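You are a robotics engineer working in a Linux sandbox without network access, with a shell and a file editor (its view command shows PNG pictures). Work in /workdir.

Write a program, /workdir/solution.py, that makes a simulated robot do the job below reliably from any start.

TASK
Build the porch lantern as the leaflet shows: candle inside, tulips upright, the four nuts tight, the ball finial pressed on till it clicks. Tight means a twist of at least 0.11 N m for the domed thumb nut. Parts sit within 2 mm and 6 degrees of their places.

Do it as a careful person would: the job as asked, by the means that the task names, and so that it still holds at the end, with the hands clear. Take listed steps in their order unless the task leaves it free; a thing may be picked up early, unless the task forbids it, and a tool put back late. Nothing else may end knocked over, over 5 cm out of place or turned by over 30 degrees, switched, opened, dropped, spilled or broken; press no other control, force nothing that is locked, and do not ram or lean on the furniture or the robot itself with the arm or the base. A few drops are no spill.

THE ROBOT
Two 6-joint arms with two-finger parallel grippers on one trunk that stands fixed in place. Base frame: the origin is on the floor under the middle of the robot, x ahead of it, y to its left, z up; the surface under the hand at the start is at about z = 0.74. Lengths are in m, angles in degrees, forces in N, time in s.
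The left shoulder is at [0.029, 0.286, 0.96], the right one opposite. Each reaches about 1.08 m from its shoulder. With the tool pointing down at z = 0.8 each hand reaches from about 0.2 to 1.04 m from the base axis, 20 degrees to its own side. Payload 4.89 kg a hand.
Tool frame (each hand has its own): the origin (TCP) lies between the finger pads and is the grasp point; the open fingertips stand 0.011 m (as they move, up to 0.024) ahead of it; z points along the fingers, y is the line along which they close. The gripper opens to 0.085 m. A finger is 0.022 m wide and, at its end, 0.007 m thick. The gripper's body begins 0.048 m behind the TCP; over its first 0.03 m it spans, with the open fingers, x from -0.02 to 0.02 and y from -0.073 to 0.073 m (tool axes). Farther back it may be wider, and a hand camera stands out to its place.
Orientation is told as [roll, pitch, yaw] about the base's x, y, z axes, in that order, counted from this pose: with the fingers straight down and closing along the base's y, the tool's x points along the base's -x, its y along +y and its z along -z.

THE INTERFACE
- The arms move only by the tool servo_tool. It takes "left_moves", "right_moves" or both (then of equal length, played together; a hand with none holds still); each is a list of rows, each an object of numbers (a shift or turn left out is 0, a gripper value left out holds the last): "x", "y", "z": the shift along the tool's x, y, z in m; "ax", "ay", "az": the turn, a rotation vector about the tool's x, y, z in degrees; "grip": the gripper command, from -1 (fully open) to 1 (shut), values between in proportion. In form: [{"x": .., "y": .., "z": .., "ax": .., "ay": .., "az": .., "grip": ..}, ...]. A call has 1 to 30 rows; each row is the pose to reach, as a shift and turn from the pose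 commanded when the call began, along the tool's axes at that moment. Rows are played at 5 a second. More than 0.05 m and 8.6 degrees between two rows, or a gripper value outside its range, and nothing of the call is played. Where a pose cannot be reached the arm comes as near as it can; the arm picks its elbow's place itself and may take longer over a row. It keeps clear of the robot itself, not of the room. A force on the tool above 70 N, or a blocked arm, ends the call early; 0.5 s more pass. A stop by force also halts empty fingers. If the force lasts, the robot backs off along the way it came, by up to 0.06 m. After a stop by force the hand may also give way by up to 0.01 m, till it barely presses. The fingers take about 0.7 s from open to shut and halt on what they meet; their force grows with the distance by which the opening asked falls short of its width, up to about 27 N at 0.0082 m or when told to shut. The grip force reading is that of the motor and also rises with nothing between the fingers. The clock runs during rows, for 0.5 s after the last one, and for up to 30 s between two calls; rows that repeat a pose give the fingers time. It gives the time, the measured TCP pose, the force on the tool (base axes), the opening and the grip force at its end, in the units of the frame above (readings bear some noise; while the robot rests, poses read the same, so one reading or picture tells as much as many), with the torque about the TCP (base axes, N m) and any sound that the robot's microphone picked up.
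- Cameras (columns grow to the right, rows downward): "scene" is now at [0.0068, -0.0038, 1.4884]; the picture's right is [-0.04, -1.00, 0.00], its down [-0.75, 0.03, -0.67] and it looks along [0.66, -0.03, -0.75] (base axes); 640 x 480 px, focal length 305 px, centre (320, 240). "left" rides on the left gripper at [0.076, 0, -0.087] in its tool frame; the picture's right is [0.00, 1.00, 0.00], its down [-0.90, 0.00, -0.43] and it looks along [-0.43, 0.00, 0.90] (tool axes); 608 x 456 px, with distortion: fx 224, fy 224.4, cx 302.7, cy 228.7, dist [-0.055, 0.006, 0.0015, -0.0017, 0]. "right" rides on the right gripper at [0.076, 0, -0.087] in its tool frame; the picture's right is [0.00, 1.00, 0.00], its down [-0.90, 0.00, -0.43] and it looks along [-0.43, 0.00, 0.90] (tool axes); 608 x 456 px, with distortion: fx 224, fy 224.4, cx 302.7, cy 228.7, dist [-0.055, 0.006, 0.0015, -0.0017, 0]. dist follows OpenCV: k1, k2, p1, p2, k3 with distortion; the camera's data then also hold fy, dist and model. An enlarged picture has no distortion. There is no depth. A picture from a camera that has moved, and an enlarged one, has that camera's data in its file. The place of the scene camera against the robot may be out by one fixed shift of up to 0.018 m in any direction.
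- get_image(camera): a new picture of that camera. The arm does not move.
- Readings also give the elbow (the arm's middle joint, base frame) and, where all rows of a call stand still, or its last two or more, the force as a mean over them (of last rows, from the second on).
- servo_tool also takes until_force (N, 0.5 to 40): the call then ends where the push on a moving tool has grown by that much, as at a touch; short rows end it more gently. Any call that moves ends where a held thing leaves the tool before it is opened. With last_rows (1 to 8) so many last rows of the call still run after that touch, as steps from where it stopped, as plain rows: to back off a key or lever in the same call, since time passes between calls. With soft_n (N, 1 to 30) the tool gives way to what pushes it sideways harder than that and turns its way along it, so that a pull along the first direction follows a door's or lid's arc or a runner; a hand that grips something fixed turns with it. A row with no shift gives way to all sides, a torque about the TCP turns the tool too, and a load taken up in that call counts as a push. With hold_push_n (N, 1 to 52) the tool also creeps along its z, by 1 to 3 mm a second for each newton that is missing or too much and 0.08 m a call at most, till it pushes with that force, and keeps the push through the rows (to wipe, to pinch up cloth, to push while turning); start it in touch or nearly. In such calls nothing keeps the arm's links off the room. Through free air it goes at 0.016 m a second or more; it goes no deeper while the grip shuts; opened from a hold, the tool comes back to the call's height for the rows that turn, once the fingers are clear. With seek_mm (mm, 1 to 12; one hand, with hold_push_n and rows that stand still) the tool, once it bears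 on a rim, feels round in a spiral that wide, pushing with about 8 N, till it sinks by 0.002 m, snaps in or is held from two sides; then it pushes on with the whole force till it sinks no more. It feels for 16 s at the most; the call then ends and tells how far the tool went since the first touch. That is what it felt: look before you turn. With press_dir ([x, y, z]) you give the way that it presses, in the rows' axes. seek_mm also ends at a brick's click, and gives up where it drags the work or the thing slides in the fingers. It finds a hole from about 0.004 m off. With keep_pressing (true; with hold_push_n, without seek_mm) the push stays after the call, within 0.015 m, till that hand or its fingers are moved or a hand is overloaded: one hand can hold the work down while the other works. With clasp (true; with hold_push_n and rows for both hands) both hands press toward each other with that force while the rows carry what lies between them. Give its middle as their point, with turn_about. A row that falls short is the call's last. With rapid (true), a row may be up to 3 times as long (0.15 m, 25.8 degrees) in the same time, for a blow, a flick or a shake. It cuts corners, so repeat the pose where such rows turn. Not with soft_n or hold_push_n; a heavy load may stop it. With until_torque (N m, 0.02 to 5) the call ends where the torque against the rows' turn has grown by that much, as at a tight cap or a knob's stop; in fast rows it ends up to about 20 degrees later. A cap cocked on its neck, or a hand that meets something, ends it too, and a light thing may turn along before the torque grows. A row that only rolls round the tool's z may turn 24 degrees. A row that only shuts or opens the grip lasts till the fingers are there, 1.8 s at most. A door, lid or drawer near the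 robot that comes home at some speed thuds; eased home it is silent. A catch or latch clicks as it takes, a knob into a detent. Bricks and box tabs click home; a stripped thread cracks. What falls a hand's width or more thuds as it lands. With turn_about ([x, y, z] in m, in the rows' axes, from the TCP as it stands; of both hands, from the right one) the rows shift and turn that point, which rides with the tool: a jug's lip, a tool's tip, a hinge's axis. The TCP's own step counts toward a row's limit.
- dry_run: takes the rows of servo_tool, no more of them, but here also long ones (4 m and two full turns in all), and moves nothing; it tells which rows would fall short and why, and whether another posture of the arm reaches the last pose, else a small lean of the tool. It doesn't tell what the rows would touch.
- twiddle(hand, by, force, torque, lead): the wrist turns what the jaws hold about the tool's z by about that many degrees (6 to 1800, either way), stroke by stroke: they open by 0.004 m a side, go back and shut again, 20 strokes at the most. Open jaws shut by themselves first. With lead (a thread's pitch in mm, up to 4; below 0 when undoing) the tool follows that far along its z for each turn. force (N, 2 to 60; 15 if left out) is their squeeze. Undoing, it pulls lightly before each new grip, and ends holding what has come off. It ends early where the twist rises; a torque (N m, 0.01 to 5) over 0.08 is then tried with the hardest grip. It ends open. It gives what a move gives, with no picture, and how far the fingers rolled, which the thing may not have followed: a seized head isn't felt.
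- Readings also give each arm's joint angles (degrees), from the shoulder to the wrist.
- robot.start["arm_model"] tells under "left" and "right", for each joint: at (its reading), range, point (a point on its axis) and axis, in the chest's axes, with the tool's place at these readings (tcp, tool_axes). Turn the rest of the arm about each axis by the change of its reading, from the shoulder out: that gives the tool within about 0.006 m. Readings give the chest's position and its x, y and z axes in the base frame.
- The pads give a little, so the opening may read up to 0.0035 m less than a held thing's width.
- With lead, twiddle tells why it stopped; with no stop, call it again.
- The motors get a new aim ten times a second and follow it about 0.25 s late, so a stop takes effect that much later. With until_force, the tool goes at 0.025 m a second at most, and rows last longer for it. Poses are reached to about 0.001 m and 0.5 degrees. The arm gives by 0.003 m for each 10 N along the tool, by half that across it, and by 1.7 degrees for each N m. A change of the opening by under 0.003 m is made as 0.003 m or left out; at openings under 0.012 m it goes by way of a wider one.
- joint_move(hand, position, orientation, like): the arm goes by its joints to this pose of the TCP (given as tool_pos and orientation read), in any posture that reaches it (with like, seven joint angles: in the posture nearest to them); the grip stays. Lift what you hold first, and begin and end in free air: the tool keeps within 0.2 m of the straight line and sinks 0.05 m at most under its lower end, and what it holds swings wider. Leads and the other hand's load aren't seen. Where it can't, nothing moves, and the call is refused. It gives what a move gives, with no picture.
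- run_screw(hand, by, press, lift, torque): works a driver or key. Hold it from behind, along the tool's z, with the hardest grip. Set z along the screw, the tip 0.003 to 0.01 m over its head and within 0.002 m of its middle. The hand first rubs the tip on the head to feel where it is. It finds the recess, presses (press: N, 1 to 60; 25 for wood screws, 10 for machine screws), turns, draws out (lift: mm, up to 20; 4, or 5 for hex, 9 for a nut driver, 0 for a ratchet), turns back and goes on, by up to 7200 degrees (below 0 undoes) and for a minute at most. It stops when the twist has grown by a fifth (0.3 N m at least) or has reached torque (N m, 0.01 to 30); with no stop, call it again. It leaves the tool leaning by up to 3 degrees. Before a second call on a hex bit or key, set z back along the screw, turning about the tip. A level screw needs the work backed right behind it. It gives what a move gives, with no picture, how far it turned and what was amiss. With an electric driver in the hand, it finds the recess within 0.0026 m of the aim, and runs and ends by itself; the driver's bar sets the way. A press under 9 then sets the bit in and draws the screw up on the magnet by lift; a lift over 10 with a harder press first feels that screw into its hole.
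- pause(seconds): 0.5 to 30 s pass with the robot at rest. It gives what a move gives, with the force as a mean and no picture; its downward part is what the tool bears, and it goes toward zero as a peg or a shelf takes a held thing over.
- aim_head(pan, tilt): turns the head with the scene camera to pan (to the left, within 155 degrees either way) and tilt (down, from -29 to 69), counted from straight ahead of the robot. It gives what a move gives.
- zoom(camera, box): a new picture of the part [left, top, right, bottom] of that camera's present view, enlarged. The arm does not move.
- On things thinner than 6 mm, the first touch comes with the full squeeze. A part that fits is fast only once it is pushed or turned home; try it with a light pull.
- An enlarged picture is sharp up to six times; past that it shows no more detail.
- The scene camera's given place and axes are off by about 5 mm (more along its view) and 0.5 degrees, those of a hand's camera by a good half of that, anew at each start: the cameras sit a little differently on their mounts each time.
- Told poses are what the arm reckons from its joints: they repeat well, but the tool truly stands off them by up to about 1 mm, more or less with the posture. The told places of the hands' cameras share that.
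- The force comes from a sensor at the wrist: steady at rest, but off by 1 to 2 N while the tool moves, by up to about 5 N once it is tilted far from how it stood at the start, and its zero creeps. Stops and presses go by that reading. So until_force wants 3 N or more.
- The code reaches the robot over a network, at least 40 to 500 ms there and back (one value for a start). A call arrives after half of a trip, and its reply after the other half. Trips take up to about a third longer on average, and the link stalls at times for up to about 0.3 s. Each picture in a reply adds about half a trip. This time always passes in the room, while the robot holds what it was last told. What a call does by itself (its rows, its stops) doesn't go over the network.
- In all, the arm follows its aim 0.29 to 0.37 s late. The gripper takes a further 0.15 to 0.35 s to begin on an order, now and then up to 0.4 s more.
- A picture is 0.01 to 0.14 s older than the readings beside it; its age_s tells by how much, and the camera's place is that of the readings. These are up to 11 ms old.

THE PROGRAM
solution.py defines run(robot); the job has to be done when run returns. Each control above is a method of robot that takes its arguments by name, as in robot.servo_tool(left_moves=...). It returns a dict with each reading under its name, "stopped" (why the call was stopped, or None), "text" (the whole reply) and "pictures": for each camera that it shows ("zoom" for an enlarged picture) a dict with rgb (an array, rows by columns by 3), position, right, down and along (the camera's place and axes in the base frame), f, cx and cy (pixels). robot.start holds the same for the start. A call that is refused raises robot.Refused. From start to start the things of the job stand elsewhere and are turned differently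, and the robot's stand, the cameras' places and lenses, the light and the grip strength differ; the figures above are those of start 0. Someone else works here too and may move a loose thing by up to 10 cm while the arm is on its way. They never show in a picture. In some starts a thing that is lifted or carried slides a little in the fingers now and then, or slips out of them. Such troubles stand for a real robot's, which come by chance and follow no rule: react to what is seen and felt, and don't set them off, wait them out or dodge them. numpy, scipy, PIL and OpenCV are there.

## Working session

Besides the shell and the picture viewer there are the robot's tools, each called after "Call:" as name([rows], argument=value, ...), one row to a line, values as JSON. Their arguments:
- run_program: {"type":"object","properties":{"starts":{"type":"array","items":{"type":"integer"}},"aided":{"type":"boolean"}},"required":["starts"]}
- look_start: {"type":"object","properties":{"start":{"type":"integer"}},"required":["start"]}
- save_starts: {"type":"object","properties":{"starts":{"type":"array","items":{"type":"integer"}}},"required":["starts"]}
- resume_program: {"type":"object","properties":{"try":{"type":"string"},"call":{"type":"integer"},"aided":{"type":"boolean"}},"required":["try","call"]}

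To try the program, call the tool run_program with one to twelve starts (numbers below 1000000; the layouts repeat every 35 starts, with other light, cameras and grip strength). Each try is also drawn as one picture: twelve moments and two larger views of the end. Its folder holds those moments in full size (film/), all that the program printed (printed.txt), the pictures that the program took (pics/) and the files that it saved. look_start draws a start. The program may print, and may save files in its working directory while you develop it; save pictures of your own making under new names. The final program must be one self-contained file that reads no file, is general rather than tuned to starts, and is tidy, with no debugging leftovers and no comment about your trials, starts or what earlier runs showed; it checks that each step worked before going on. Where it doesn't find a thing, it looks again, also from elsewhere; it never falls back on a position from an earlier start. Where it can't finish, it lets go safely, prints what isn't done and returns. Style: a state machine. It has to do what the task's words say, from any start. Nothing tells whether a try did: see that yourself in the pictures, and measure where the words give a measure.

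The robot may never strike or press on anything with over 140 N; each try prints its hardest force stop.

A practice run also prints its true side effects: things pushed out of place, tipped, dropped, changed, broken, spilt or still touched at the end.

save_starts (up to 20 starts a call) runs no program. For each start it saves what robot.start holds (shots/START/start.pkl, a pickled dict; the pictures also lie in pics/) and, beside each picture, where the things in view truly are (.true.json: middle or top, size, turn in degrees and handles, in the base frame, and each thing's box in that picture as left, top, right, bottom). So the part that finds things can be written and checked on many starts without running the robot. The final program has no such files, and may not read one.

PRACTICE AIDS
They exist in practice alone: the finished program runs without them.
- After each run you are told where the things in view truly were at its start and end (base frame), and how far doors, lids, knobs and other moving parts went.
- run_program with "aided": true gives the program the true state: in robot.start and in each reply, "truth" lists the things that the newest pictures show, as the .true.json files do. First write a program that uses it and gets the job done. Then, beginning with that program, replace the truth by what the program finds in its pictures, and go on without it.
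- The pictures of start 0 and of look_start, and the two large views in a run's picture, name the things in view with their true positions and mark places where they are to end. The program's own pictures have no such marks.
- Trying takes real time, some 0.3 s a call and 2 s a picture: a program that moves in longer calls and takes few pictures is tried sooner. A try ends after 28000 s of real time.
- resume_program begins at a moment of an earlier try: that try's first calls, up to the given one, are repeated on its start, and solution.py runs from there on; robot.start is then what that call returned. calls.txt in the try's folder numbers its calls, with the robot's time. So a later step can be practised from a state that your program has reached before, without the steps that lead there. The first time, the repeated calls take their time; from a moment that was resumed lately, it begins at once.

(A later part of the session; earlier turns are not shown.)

```bash
cd /workdir; ls; wc -l src/*; cat build.sh
```

```text
build.sh
dev
ed.py
mont.py
pics
res.sh
runs
shots
solution.py
src
start0
tmp
tr.py
tr2.py
    15 src/0_head.py
   158 src/a_geometry.py
   224 src/b_shapes.py
   357 src/c_vision.py
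   348 src/d_arm.py
   349 src/e_bench.py
   213 src/f_station.py
   228 src/g_plan.py
   446 src/h_job.py
  2338 total
#!/bin/bash
# build.sh [dev driver]: joins src (and a dev driver) into solution.py
cd /workdir; python3 - "$@" <<'P'
import sys,glob
parts=[open(f).read().strip('\n') for f in sorted(glob.glob('src/*.py'))+sys.argv[1:]]
open('solution.py','w').write('\n\n\n'.join(parts)+'\n')
P
python3 -c "import ast;ast.parse(open('/workdir/solution.py').read())"
```

```bash
cd /workdir; cat src/0_head.py src/a_geometry.py src/b_shapes.py
```

```text
"""Builds the porch lantern. Lengths are in mm and angles in degrees, except at the robot's interface."""

import itertools
import math
from dataclasses import dataclass, field
from functools import cached_property, lru_cache

import cv2
import numpy as np
from scipy.spatial import ConvexHull
from scipy.spatial.transform import Rotation


def log(text):
    print(text)
# ---------------------------------------------------------------- geometry (mm, degrees)

X, Y, Z = np.eye(3)


def turn(axis, angle=1.0):
    """Rotation matrix for a turn about an axis, by the angle times the axis' length."""
    return cv2.Rodrigues(np.radians(np.asarray(axis, float) * angle))[0]


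def pose(place=(0, 0, 0), axes=None):
    out = np.eye(4)
    out[:3, 3] = place
    if axes is not None:
        out[:3, :3] = axes
    return out


def level(x, y, z, yaw=0.0):
    return pose((x, y, z), turn(Z, yaw))


def inverse(T):
    return pose(-T[:3, :3].T @ T[:3, 3], T[:3, :3].T)


def apply(T, points):
    return np.asarray(points, float) @ T[:3, :3].T + T[:3, 3]


def shifted(T, shift):
    return pose(T[:3, 3] + shift, T[:3, :3])


def moved(T, x=0.0, y=0.0, z=0.0):
    """The pose shifted along its own axes."""
    return T @ pose((x, y, z))


def unit(v):
    v = np.asarray(v, float)
    return v / np.sqrt((v * v).sum(axis=-1, keepdims=True) + 1e-24)


def norm(v):
    return math.hypot(*v)


def cross(a, b):
    return np.array([a[1] * b[2] - a[2] * b[1], a[2] * b[0] - a[0] * b[2], a[0] * b[1] - a[1] * b[0]], float)


def rotvec(R):
    return Rotation.from_matrix(R).as_rotvec(degrees=True)


def angle_between(a, b):
    return math.degrees(math.atan2(norm(cross(a, b)), np.dot(a, b)))


def signed_angle(a, b, axis):
    """The turn about a unit axis that brings a in line with b."""
    return math.degrees(math.atan2(cross(a, b) @ axis, a @ b - (a @ axis) * (b @ axis)))


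def yaw_of(T):
    return float(np.degrees(np.arctan2(T[1, 0], T[0, 0])))


def wrap(angle, period=360.0):
    return (angle + period / 2) % period - period / 2


def swing(a, b):
    """The smallest rotation that takes direction a to direction b."""
    axis = cross(a, b)
    if norm(axis) < 1e-9:
        axis = cross(a, X if abs(unit(a)[0]) < 0.9 else Y)
    return turn(axis, angle_between(a, b) / norm(axis))


def blend(A, B, share):
    step = rotvec(B[:3, :3] @ A[:3, :3].T)
    return pose(A[:3, 3] + share * (B[:3, 3] - A[:3, 3]), turn(step, share) @ A[:3, :3])


def gap(A, B):
    """Distance and angle between two poses."""
    return norm(A[:3, 3] - B[:3, 3]), norm(rotvec(A[:3, :3].T @ B[:3, :3]))


def rectangle(hx, hy, z, centre=(0, 0)):
    return np.array([(centre[0] + sx * hx, centre[1] + sy * hy, z)
                     for sx, sy in ((1, 1), (-1, 1), (-1, -1), (1, -1))], float)


def circle(r, z, centre=(0, 0), count=16):
    a = np.arange(count) * 2 * np.pi / count
    return np.c_[centre[0] + r * np.cos(a), centre[1] + r * np.sin(a), np.full(count, float(z))]


class Solid:
    """A convex body."""

    def __init__(self, corners):
        self.corners = np.asarray(corners, float)
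        planes = ConvexHull(self.corners).equations
        self.planes = planes[np.unique(planes.round(5), axis=0, return_index=True)[1]]

    def distance(self, points):
        """Distance of points from the body: exact over its faces, too small near its edges."""
        return (points @ self.planes[:, :3].T + self.planes[:, 3]).max(axis=-1)

    def hides(self, points, eye, grow):
        """Which points the body, grown by a margin, hides from the eye."""
        start = points @ self.planes[:, :3].T + self.planes[:, 3] - grow
        slope = (eye - points) @ self.planes[:, :3].T
        slope[np.abs(slope) < 1e-9] = 1e-9
        cross = -start / slope
        enter = np.where(slope < 0, cross, 0).max(axis=1)
        leave = np.where(slope > 0, cross, 1).min(axis=1)
        return np.maximum(enter, 0) < np.minimum(leave, 1)


def box(xs, ys, zs):
    return Solid([(x, y, z) for x in xs for y in ys for z in zs])


class Bodies:
    """Convex bodies put in their places, for measuring clearances; with a sweep, all the space that they pass through."""

    def __init__(self, placed, sweep=None):
        self.items = [(apply(T, s.corners), s.planes[:, :3] @ T[:3, :3].T, T[:3, :3].T)
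                      for solids, T in placed for s in solids]
        if sweep is not None:
            self.items = [(np.concatenate([corners, corners + sweep]), faces, np.concatenate([axes, [unit(sweep)]]))
                          for corners, faces, axes in self.items]
        self.low = np.array([c.min(axis=0) for c, _, _ in self.items]).reshape(-1, 3)
        self.high = np.array([c.max(axis=0) for c, _, _ in self.items]).reshape(-1, 3)

    def clearance(self, other, enough, least=-np.inf):
        """The smallest gap to the other bodies (negative in overlap), told up to `enough`."""
        rough = np.maximum(self.low[:, None] - other.high, other.low - self.high[:, None]).max(axis=2)
        best = enough
        for flat in np.argsort(rough, axis=None):
            i, j = divmod(flat, len(other.items))
            if rough[i, j] >= best or best < least:
                break
            (a, a_faces, a_axes), (b, b_faces, b_axes) = self.items[i], other.items[j]
            p, q = a_axes[:, None], np.concatenate([b_axes, a_axes[3:]])
            across = (p[..., (1, 2, 0)] * q[:, (2, 0, 1)] - p[..., (2, 0, 1)] * q[:, (1, 2, 0)]).reshape(-1, 3)
            across = across[(across * across).sum(axis=1) > 0.002]
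            axes = np.concatenate([a_faces, b_faces, unit(across), [unit(a.mean(axis=0) - b.mean(axis=0))]]).T
            on_a, on_b = a @ axes, b @ axes
            apart = np.maximum(on_a.min(axis=0) - on_b.max(axis=0), on_b.min(axis=0) - on_a.max(axis=0))
            best = min(best, max(apart.max(), rough[i, j]))
        return best

# ---------------------------------------------------------------- the parts of the kit

class Shape:
    """Edges, outlines and convex bodies of a part; its origin is the middle of its foot, z is up."""

    def __init__(self, name, colour, spin, shade=1.0):
        self.name = name
        self.colour = colour
        self.spin = spin        # the turn about z after which it looks the same; 0 if round
        self.shade = shade      # how much a change of brightness counts as an edge
        self.points, self.tangents = np.zeros((0, 3)), np.zeros((0, 3))
        self.flanks, self.balls, self.solids = [], [], []

    def edge(self, points, tangents):
        self.points = np.r_[self.points, points]
        self.tangents = np.r_[self.tangents, np.broadcast_to(unit(tangents), points.shape)]

    def line(self, a, b, step):
        a, b = np.array(a, float), np.array(b, float)
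        count = max(1, round(norm(b - a) / step))
        self.edge(a + np.outer((np.arange(count) + 0.5) / count, b - a), b - a)

    def loop(self, corners, step):
        for a, b in zip(corners, np.roll(corners, -1, axis=0)):
            self.line(a, b, step)

    def struts(self, lower, upper, step):
        for a, b in zip(lower, upper):
            self.line(a, b, step)

    def ring(self, r, z, count, centre=(0, 0)):
        self.edge(circle(r, z, centre, count), np.cross(Z, circle(1, 0, count=count)))

    def drum(self, r0, z0, r1, z1, count, centre=(0, 0)):
        """A cylinder or cone: a body with `count` samples on each side of its outline."""
        share = (np.arange(count) + 0.5) / max(count, 1)
        for s in share:
            self.flanks.append((*centre, r0 + s * (r1 - r0), z0 + s * (z1 - z0), r1 - r0, z1 - z0))
        self.solids.append(Solid(np.r_[circle(r0, z0, centre), circle(r1, z1, centre)]))

    def ball(self, r, z):
        self.balls.append((r, z))
        rings = [circle(r * np.cos(a), z + r * np.sin(a), count=10) for a in np.radians([-75, -38, 0, 38, 75])]
        self.solids.append(Solid(np.concatenate(rings)))

    def samples(self, eye):
        """Points and tangents on all edges and on the outline as seen from the eye."""
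        points, tangents = [self.points], [self.tangents]
        if self.flanks:
            cx, cy, r, z, dr, dz = np.array(self.flanks).T
            reach = np.maximum(np.hypot(eye[0] - cx, eye[1] - cy), 1e-6)
            cosine = (r + dr / dz * (eye[2] - z)) / reach
            for side in (-1, 1):
                a = np.arctan2(eye[1] - cy, eye[0] - cx) + side * np.arccos(np.clip(cosine, -1, 1))
                seen = np.abs(cosine) < 0.98
                points.append(np.c_[cx + r * np.cos(a), cy + r * np.sin(a), z][seen])
                tangents.append(unit(np.c_[dr * np.cos(a), dr * np.sin(a), dz])[seen])
        for r, z in self.balls:
            ray = eye - z * Z
            axes, ring = swing(Z, ray), circle(1, 0, count=36)
            near = r * r / norm(ray)
            points.append(z * Z + (ring * np.sqrt(r * r - near * near) + near * Z) @ axes.T)
            tangents.append(np.cross(Z, ring) @ axes.T)
        return np.concatenate(points), np.concatenate(tangents)

    def add(self, other, T):
        """Takes in another part that stands upright at T."""
        self.edge(apply(T, other.points), other.tangents @ T[:3, :3].T)
        for cx, cy, r, z, dr, dz in other.flanks:
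            self.flanks.append((*apply(T, (cx, cy, 0))[:2], r, z + T[2, 3], dr, dz))
        self.solids += [Solid(apply(T, solid.corners)) for solid in other.solids]

    @cached_property
    def filling(self):
        """Points spread through the part's volume."""
        low, high = self.corners.min(axis=0), self.corners.max(axis=0)
        points = low + (high - low) * (np.outer(np.arange(1, 2000), (0.8191725, 0.6710436, 0.5497005)) % 1)
        return points[np.min([solid.distance(points) for solid in self.solids], axis=0) < -0.5][:60]

    @cached_property
    def corners(self):
        return np.concatenate([solid.corners for solid in self.solids])

    @cached_property
    def middle(self):
        return (self.corners.min(axis=0) + self.corners.max(axis=0)) / 2

    @cached_property
    def radius(self):
        return float(np.linalg.norm(self.corners - self.middle, axis=1).max())


MAT_HALF, MAT_THICKNESS = (154.5, 380.0), 8.0
RODS = rectangle(50, 50, 0)[:, :2]
PLATE, RECESS, ROD_TOP = 21.2, 3.0, 158.0
POST_LENGTH, PANEL_HEIGHT, FRAME_THICKNESS = 120.0, 116.0, 10.0


def make_base():
    s = Shape("base", "wood", 90)
    s.loop(rectangle(66.85, 66.85, PLATE), 5)
    s.loop(rectangle(67, 67, 3), 10)
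    s.ring(22.85, PLATE, 28)
    s.solids.append(box((-67, 67), (-67, 67), (0, PLATE)))
    for rod in RODS:
        s.loop(rectangle(11.55, 11.55, PLATE, rod), 8)
        s.drum(2.4, PLATE, 2.4, ROD_TOP - 1, 16, rod)
    return s


def make_holder():
    s = Shape("holder", "brass", 0, shade=0.5)
    s.ring(21.9, 17.7, 48)
    s.ring(20.3, 17.7, 24)
    s.ring(21.9, 0.7, 48)
    s.drum(21.9, 0, 21.9, 17.7, 5)
    return s


def make_candle():
    s = Shape("candle", "wax", 0)
    s.ring(19, 1, 40)
    s.ring(19, 43, 40)
    s.ring(17.1, 45, 24)
    s.drum(19, 1, 19, 43, 12)
    s.drum(19, 43, 17.1, 45, 0)
    s.drum(3.6, 45, 3, 63, 0)
    return s


def make_post():
    """Its grooves open toward -x and -y."""
    s = Shape("post", "walnut", 360)
    h, g, d = 10.85, 3.1, 5.8
    for k, z, step in ((10.6, POST_LENGTH, 1.7), (h, 0.4, 2.7)):
        section = np.array([(k, k), (-k, k), (-k, g), (-d, g), (-d, -g), (-k, -g), (-k, -k),
                            (-g, -k), (-g, -d), (g, -d), (g, -k), (k, -k)])
        s.loop(np.c_[section, np.full(len(section), z)], step)
    s.ring(3.1, POST_LENGTH, 12)
    s.struts(rectangle(h, h, 0), rectangle(h, h, POST_LENGTH), 7)
    s.solids.append(box((-h, h), (-h, h), (0.4, POST_LENGTH)))
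    return s


def make_panel():
    """Its faces look along y."""
    s = Shape("panel", "wood", 180)
    s.loop(rectangle(43.5, 2.6, PANEL_HEIGHT), 3)
    s.loop(rectangle(43.5, 2.6, 0), 6)
    s.struts(rectangle(43.5, 2.6, 0), rectangle(43.5, 2.6, PANEL_HEIGHT), 7)
    s.solids.append(box((-43.5, 43.5), (-2.6, 2.6), (0, PANEL_HEIGHT)))
    return s


def make_frame():
    s = Shape("frame", "wood", 90)
    s.loop(rectangle(66.85, 66.85, FRAME_THICKNESS), 5)
    s.loop(rectangle(32, 32, FRAME_THICKNESS), 5)
    s.loop(rectangle(67, 67, 0), 10)
    s.loop(rectangle(32, 32, 0), 10)
    for rod in RODS:
        s.ring(3.2, FRAME_THICKNESS, 10, rod)
    for side in ((32, 67), (-67, -32)):
        s.solids += [box(side, (-67, 67), (0, FRAME_THICKNESS)), box((-67, 67), side, (0, FRAME_THICKNESS))]
    return s


def make_nut():
    s = Shape("nut", "brass", 0, shade=0.25)
    s.ring(8.1, 0, 32)
    s.ring(8.1, 14.5, 16)
    s.ring(5.9, 18.9, 28)
    s.drum(8.1, 0, 8.1, 14.5, 12)
    s.drum(7.3, 14.5, 5.9, 18.9, 4)
    s.drum(5.0, 18.9, 1.0, 20.6, 0)
    return s


def make_roof():
    s = Shape("roof", "green", 90)
    s.loop(rectangle(38.9, 38.9, 8), 4)
    s.loop(rectangle(38.9, 38.9, 12.2), 4)
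    s.struts(rectangle(38.9, 38.9, 12.2), rectangle(10.9, 10.9, 39.2), 6)
    s.ring(8.95, 53.2, 24)
    s.drum(8.95, 39.2, 8.95, 53.2, 5)
    s.drum(2.9, 53.2, 2.9, 62, 4)
    s.solids.append(Solid(np.r_[rectangle(38.9, 38.9, 8), rectangle(38.9, 38.9, 12.2), rectangle(10.9, 10.9, 39.2)]))
    s.solids.append(box((-31.3, 31.3), (-31.3, 31.3), (0, 8)))
    return s


def make_finial():
    s = Shape("finial", "brass", 0, shade=0.25)
    s.ring(8.4, 0, 32)
    s.ring(8.4, 9.3, 16)
    s.drum(8.4, 0, 8.4, 9.3, 8)
    s.ball(10.5, 18.5)
    return s


def make_mat():
    """Its origin is the middle of its top."""
    s = Shape("mat", "blue", 180, shade=0.3)
    s.loop(rectangle(*MAT_HALF, 0), 12)
    s.solids.append(box((-MAT_HALF[0], MAT_HALF[0]), (-MAT_HALF[1], MAT_HALF[1]), (-MAT_THICKNESS, 0)))
    return s


def make_leaflet():
    """A tent card; its origin is the middle of its front edge."""
    s = Shape("leaflet", "paper", 360)
    face = np.array([(0, 210, 0), (140, 210, 262), (140, -210, 262), (0, -210, 0)], float)
    s.loop(face, 12)
    s.solids.append(Solid(np.r_[face, face + 6 * X]))
    return s


MAT, LEAFLET = make_mat(), make_leaflet()
PANEL_RACK = [box((-36, 36), (-12, -3), (0, 16)), box((-36, 36), (3, 12), (0, 16))]
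POST_PEG = [box((-3, 3), (-3, 3), (0, 18))]
FRAME_RESTS = [box((-58, -42), (-42, 42), (-12, 0)), box((42, 58), (-42, 42), (-12, 0))]
BASE, HOLDER, CANDLE, POST, PANEL = make_base(), make_holder(), make_candle(), make_post(), make_panel()
FRAME, NUT, ROOF, FINIAL = make_frame(), make_nut(), make_roof(), make_finial()
```

```bash
cd /workdir; cat src/c_vision.py
```

```text
# ---------------------------------------------------------------- pictures and model fitting

# For each colour: the range of red over blue, and of green over both less a share of the former.
COLOURS = {"blue": ((-0.7, -0.13), (-0.05, 0.19)), "wood": ((0.24, 0.9), (-0.06, 0.085)),
           "walnut": ((0.15, 1.2), (-0.4, -0.045)), "brass": ((0.1, 3.0), (0.09, 0.7)),
           "green": ((-0.6, 0.1), (0.16, 0.7)), "wax": ((-0.03, 0.29), (0.0, 0.15)),
           "paper": ((-0.12, 0.24), (-0.05, 0.12))}


def toned(rgb):
    """Log brightness and two log colour ratios."""
    return np.log(rgb + 14) @ np.float32([[1 / 3, 1 / 3, 1 / 3], [1, 0, -1], [-0.7, 1.4, -0.7]]).T


def told_pose(picture):
    axes = np.column_stack([picture[k] for k in ("right", "down", "along")])
    return pose(1000 * np.asarray(picture["position"]), Rotation.from_matrix(axes).as_matrix())


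class View:
    """A picture without distortion, with its camera's pose and the bodies that block its sight."""

    def __init__(self, picture, told=None, correction=np.eye(4), blockers=()):
        self.told = told_pose(picture) if told is None else told
        self.T = self.told @ correction
        self.f, self.centre = picture["f"], np.array([picture["cx"], picture["cy"]]) - 0.5
        self.rgb = np.ascontiguousarray(picture["rgb"])
        self.size = np.array(self.rgb.shape[1::-1])
        self.blockers = list(blockers)
        self.cache = {}

    @property
    def eye(self):
        return self.T[:3, 3]

    def project(self, points):
        q = (np.asarray(points) - self.eye) @ self.T[:3, :3]
        depth = np.maximum(q[..., 2], 1.0)
        return self.f * q[..., :2] / depth[..., None] + self.centre, depth

    def rays(self, pixels):
        xy = (np.asarray(pixels, float) - self.centre) / self.f
        return unit(np.concatenate([xy, np.ones_like(xy[..., :1])], axis=-1) @ self.T[:3, :3].T)

    def on_plane(self, pixels, z):
        rays = self.rays(pixels)
        return self.eye + rays * ((z - self.eye[2]) / rays[..., 2:])

    def inside(self, pixels, margin=3):
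        return ((pixels >= margin) & (pixels < self.size - 1 - margin)).all(axis=-1)

    def smoothed(self, blur):
        if blur not in self.cache:
            self.cache[blur] = cv2.GaussianBlur(self.rgb.astype(np.float32), (0, 0), blur)
        return self.cache[blur]

    def coloured(self, colour):
        """How much each pixel looks like the colour, from 0 to 1."""
        if colour not in self.cache:
            _, warm, green = cv2.split(toned(self.smoothed(1.0)))
            out = np.ones_like(warm)
            for value, (low, high), soft in zip((warm, green - 0.15 * warm), COLOURS[colour], (0.1, 0.04)):
                out *= np.clip(0.5 + np.minimum(value - low, high - value) / soft, 0, 1)
            self.cache[colour] = out
        return self.cache[colour]

    def edginess(self, shade, spread):
        """For eight edge directions: how strong an edge lies within `spread` pixels, from 0 to 255."""
        key = (shade, spread)
        if key not in self.cache:
            tones = toned(self.smoothed(1.0 if spread < 8 else 2.0)) * np.float32([shade, 1, 1])
            gx, gy = (cv2.Sobel(tones, -1, *order) / 4 for order in ((1, 0), (0, 1)))
            whole = np.sum(gx * gx + gy * gy, axis=2) + 1e-9
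            strength, layers = whole / (whole + (0.08 if spread < 8 else 0.05) ** 2), []
            disc = cv2.getStructuringElement(cv2.MORPH_ELLIPSE, (2 * spread - 1,) * 2)
            for a in np.arange(8) * np.pi / 8:
                share = np.sum((gx * np.float32(np.cos(a)) + gy * np.float32(np.sin(a))) ** 2, axis=2) / whole
                layers.append(cv2.blur(cv2.dilate(np.uint8(255 * strength * share ** 4 + 0.5), disc), (spread | 1,) * 2))
            self.cache[key] = np.array(layers)
        return self.cache[key]

    def hidden(self, points, things):
        return hidden_from(self.eye, points, list(things) + self.blockers)


def hidden_from(eye, points, things):
    """Which points lie behind the given (solids, pose, margin)."""
    out = np.zeros(len(points), bool)
    middle = points.mean(axis=0)
    spread = np.linalg.norm(points - middle, axis=1).max()
    for solids, T, grow in things:
        back = inverse(T)
        local, own_eye, centre = apply(back, points), apply(back, eye), apply(back, middle)
        for solid in solids:
            if solid.hides(centre[None], own_eye, spread + grow + 1)[0]:
                out |= solid.hides(local, own_eye, grow)
    return out


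def sample(image, pixels):
    flat = pixels.reshape(len(pixels), -1, 2).astype(np.float32)
    out = cv2.remap(image, flat, None, cv2.INTER_LINEAR, borderMode=cv2.BORDER_REPLICATE)
    return out.reshape(pixels.shape[:-1] + image.shape[2:])


def outline(view, shape, T, others=()):
    """The visible edge samples of a part: points in its frame, pixels and edge normals."""
    local, tangents = shape.samples(apply(inverse(T), view.eye))
    points = apply(T, local)
    pixels, depth = view.project(points)
    along = view.project(points + 0.5 * tangents @ T[:3, :3].T)[0] - pixels
    keep = view.inside(pixels) & (depth > 20) & (np.linalg.norm(along, axis=1) * depth / view.f > 0.12)
    if keep.any():
        keep[keep] = ~view.hidden(points[keep], [(shape.solids, T, -0.15), *others])
    along = unit(along[keep])
    return local[keep], pixels[keep], np.c_[-along[:, 1], along[:, 0]]


@dataclass
class Edges:
    """For each sample of a model: the nearest steps in the picture across its edge."""
    view: View
    local: np.ndarray
    normals: np.ndarray
    places: np.ndarray
    strengths: np.ndarray
    scale: float

    def misses(self, T):
        return self.places - np.sum(self.view.project(apply(T, self.local))[0] * self.normals, axis=1)[:, None]

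    def pull(self, T, width):
        """Miss (px) and weight of each sample, its candidate steps weighed by their nearness."""
        misses = self.misses(T)
        likely = self.strengths * np.exp(-0.5 * (misses / width) ** 2)
        total = likely.sum(axis=1)
        return (likely * misses).sum(axis=1) / (total + 1e-9), total / (total + 0.15)

    def slopes(self, T, pivot):
        """How each miss changes as the part shifts (mm) and turns (degrees) about the pivot."""
        points = apply(T, self.local)
        pixels, depth = self.view.project(points)
        lean = np.sum((pixels - self.view.centre) * self.normals, axis=1)
        push = (np.c_[self.view.f * self.normals, -lean] / depth[:, None]) @ self.view.T[:3, :3].T
        return np.c_[push, np.radians(np.cross(points - pivot, push))]

    def support(self, T):
        width = max(1.3, 0.35 * self.scale)
        return (self.strengths * np.exp(-0.5 * (self.misses(T) / width) ** 2)).max(axis=1)


def steepest(slopes, near):
    """Where the plain colours change fastest near the given steps; on a log scale, edges seem to lie too far in the dark."""
    rows, last = np.arange(len(near))[:, None, None], slopes.shape[1] - 1
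    window = slopes[rows, np.clip(near[..., None] + np.arange(-2, 3), 0, last)]
    window = np.sum(window * window[:, :, 2:3], axis=3)
    top = 1 + np.argmax(window[..., 1:4], axis=2)
    before, peak, after = (np.take_along_axis(window, top[..., None] + k, axis=2)[..., 0] for k in (-1, 0, 1))
    return near + top - 2 + np.clip(0.5 * (before - after) / np.minimum(before - 2 * peak + after, -1e-6), -0.6, 0.6)


def find_edges(view, shape, T, reach, others=()):
    local, pixels, normals = outline(view, shape, T, others)
    if len(local) < 6:
        return None
    scale = view.f / float(np.median(view.project(apply(T, local))[1]))
    span = max(5.0, reach * scale)
    stride = max(1.0, span / 24)
    steps = np.arange(-np.ceil(span / stride) - 1, np.ceil(span / stride) + 2) * stride
    along = np.c_[normals[:, 1], -normals[:, 0]]
    smooth = view.smoothed(1.0 if stride < 1.6 else 2.0)
    lanes = [pixels[:, None] + steps[None, :, None] * normals[:, None] + side * along[:, None]
             for side in (-2.0, 0.0, 2.0)]
    profile = np.mean([sample(smooth, lane) for lane in lanes], axis=0)
    tones = toned(profile) * [shape.shade, 1, 1]
    slope = np.linalg.norm(tones[:, 2:] - tones[:, :-2], axis=2)
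    before, peak, after = slope[:, :-2], slope[:, 1:-1], slope[:, 2:]
    strength = np.where((peak > before) & (peak >= after), peak ** 2 / (peak ** 2 + 0.06 ** 2), 0)
    strength *= np.sqrt(peak / (peak.max(axis=1, keepdims=True) + 1e-6))
    best = np.argsort(-strength, axis=1)[:, :5]
    places = steps[1] + stride * steepest(profile[:, 2:] - profile[:, :-2], best + 1)
    places += np.sum(pixels * normals, axis=1)[:, None]
    return Edges(view, local, normals, places, np.take_along_axis(strength, best, axis=1), scale)


def nudged(T, step, pivot):
    R = turn(step[3:])
    return pose(pivot + R @ (T[:3, 3] - pivot) + step[:3], R @ T[:3, :3])


@dataclass
class Fit:
    T: np.ndarray
    score: float = 0.0
    count: int = 0
    colour: float = 0.0

    @property
    def merit(self):
        return self.score * min(1.0, self.colour / 0.6) * min(1.0, self.count / 25)


def colour_share(views, shape, T, others=()):
    """How much of what can be seen of the part has its colour."""
    points, shares = apply(T, shape.filling), []
    for view in views:
        pixels = view.project(points)[0]
        seen = view.inside(pixels) & ~view.hidden(points, others)
        if seen.any():
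            shares.append(sample(view.coloured(shape.colour), pixels[seen][:, None])[:, 0])
    return float(np.concatenate(shares).mean()) if shares else 0.0


def fit(views, shape, guess, slack, reach, others=(), pivot=None, axes=np.eye(3)):
    """Moves a part's model from a guessed pose onto the edges in the pictures.

    slack: how far the guess may be off along (mm) and about (degrees) the given axes.
    reach: how far (mm) to look for edges at first. pivot: the point of the part that slack is about.
    """
    T, edges = guess.copy(), []
    pivot = shape.middle if pivot is None else pivot
    frame = np.kron(np.eye(2), axes)
    stiffness = frame @ np.diag(1 / np.asarray(slack, float) ** 2) @ frame.T
    reaches = [reach]
    while reaches[-1] > 1.0:
        reaches.append(reaches[-1] * 0.5)
    for reach in reaches:
        edges = [e for e in (find_edges(v, shape, T, reach * 1.5, others) for v in views) if e]
        if not edges:
            return Fit(guess)
        for share in (0.7, 0.6, 0.5, 0.4, 0.35):
            centre = apply(T, pivot)
            off = np.r_[centre - apply(guess, pivot), rotvec(T[:3, :3] @ guess[:3, :3].T)]
            A, b = stiffness.copy(), -stiffness @ off
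            if not shape.spin:
                A[3:, 3:] += 1e4 * np.outer(T[:3, 2], T[:3, 2])
            for e in edges:
                width = max(1.0, share * reach * e.scale)
                miss, weight = e.pull(T, width)
                J = e.slopes(T, centre)
                weight = weight / max(1.5, 0.5 * e.scale, width) ** 2
                A += J.T @ (J * weight[:, None])
                b += J.T @ (weight * miss)
            T = nudged(T, np.linalg.solve(A, b), centre)
    support = np.concatenate([e.support(T) for e in edges])
    return Fit(T, float(support.mean()), len(support), colour_share(views, shape, T, others))


def look_up(view, image, places, points, layers=None):
    """Sum of an image's values at the points put at each place, and how many fell in the picture."""
    if len(places) > 4000:
        return np.hstack([look_up(view, image, some, points, layers) for some in np.array_split(places, 2)])
    axes = view.T[:3, :3].astype(np.float32)
    q = ((places - view.eye).astype(np.float32) @ axes)[:, None] + points.astype(np.float32) @ axes
    zoom = view.f / np.maximum(q[..., 2], 1)
    u, v = ((q[..., k] * zoom + np.float32(view.centre[k] + 0.5)).astype(np.int32) for k in (0, 1))
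    seen = (u >= 0) & (u < view.size[0]) & (v >= 0) & (v < view.size[1])
    u, v = u * seen, v * seen
    return ((image[v, u] if layers is None else image[layers, v, u]) * seen).sum(axis=1), seen.sum(axis=1)


def edge_layers(along):
    return np.round(np.arctan2(along[:, 0], -along[:, 1]) * 8 / np.pi).astype(int) % 8


def spread_for(view, step, depth):
    return int(np.clip(round(0.7 * step * view.f / depth), 2, 14))


def likeness(views, shape, T, step, others):
    """How well the pictures bear out all visible edges of a part that is within a step of its place."""
    values = []
    for view in views:
        local, pixels, normals = outline(view, shape, T, others)
        if len(local):
            layers = view.edginess(shape.shade, spread_for(view, step, norm(view.eye - T[:3, 3])))
            u, v = np.round(pixels).astype(int).T
            values.append(layers[edge_layers(np.c_[normals[:, 1], -normals[:, 0]]), v, u])
    values = np.concatenate(values) if values else np.zeros(0)
    return float(values.sum() / 255 / max(len(values), 25))


def scan(views, shape, stances, places, step, keep, others=()):
    """Tries a part in each stance at each place, and returns the likeliest poses, well apart."""
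    found = []
    for stance in stances:
        filling = apply(stance, shape.filling[:12])
        total, count = np.sum([look_up(v, v.coloured(shape.colour), places, filling) for v in views], axis=0)
        colour = total / np.maximum(count, 8)
        spots, colour = places[colour > 0.35], np.minimum(1, colour[colour > 0.35] / 0.7)
        if not len(spots):
            continue
        eye = apply(inverse(stance), (1, 1, 5000))
        points, tangents = shape.samples(eye)
        tangents = tangents @ stance[:3, :3].T
        seen = ~np.any([solid.hides(points, eye, -0.15) for solid in shape.solids], axis=0)
        seen &= np.abs(tangents[:, 2]) < 0.95
        pick = np.flatnonzero(seen)[np.linspace(0, seen.sum() - 1, min(seen.sum(), 48)).astype(int)]
        points, tangents = apply(stance, points[pick]), tangents[pick]
        total, count = np.zeros(len(spots)), np.zeros(len(spots))
        for view in views:
            middle = spots.mean(axis=0) if len(places) < 2000 else view.on_plane(view.size / 2, spots[0, 2])
            pixels, depth = view.project(points + middle)
            layers = edge_layers(view.project(points + middle + tangents)[0] - pixels)
            edges = view.edginess(shape.shade, spread_for(view, step, np.median(depth)))
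            part, number = look_up(view, edges, spots, points, layers)
            total, count = total + part / 255, count + number
        score = total / np.maximum(count, 0.8 * len(points)) * colour
        for _ in range(3 * keep):
            best = int(np.argmax(score))
            if score[best] < 0.15:
                break
            found.append((score[best], colour[best], shifted(stance, spots[best])))
            score[np.linalg.norm(spots - spots[best], axis=1) < 3 * step] = 0
    found = sorted(found, key=lambda item: -item[0])[:12 * keep]
    poses = []
    for _, _, T in sorted(found, key=lambda item: -item[1] * likeness(views, shape, item[2], step, others)):
        near = [P for P in poses if norm(apply(P, shape.middle) - apply(T, shape.middle)) < 3 * step]
        if len(near) < 3 and all(gap(P, T)[1] > 35 for P in near):
            poses.append(T)
            if len(poses) == keep:
                break
    return poses


def calibrate(views, shape, guess, correction):
    """Finds a camera's mounting error together with a level part's pose from several views of it."""
    T = guess.copy()
    stiffness = np.diag(1 / np.array([30, 30, 30, 0.1, 0.1, 30, 3, 3, 3, 0.4, 0.4, 0.4]) ** 2)
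    sightings = []
    for view in views:
        view.T = view.told @ correction
        first = fit([view], shape, guess, (6, 6, 4, 0.5, 0.5, 3), 8)
        if first.score > 0.35:
            sightings.append((find_edges(view, shape, first.T, 1.5), first.T))
    if len(sightings) < max(5, len(views) - 2):
        return None, None
    marks = [(e, e.pull(own, max(1.0, 0.4 * e.scale)), own) for e, own in sightings]
    goals = [np.sum(e.view.project(apply(own, e.local))[0] * e.normals, axis=1) + miss
             for e, (miss, _), own in marks]
    for _ in range(5):
        off = np.r_[np.zeros(3), rotvec(swing(Z, T[:3, 2])), correction[:3, 3], rotvec(correction[:3, :3])]
        A, b = stiffness.copy(), -stiffness @ off
        for (e, (_, weight), _), goal in zip(marks, goals):
            e.view.T = e.view.told @ correction
            miss = goal - np.sum(e.view.project(apply(T, e.local))[0] * e.normals, axis=1)
            own = -e.slopes(T, e.view.eye)
            J = np.c_[e.slopes(T, T[:3, 3]), own[:, :3] @ e.view.T[:3, :3], own[:, 3:] @ e.view.T[:3, :3]]
            A += J.T @ (J * weight[:, None]) / 4
            b += J.T @ (weight * miss) / 4
        step = np.linalg.solve(A, b)
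        T = nudged(T, step[:6], T[:3, 3])
        correction = correction @ pose(step[6:9], turn(step[9:]))
    for view in views:
        view.T = view.told @ correction
    return correction, T
```

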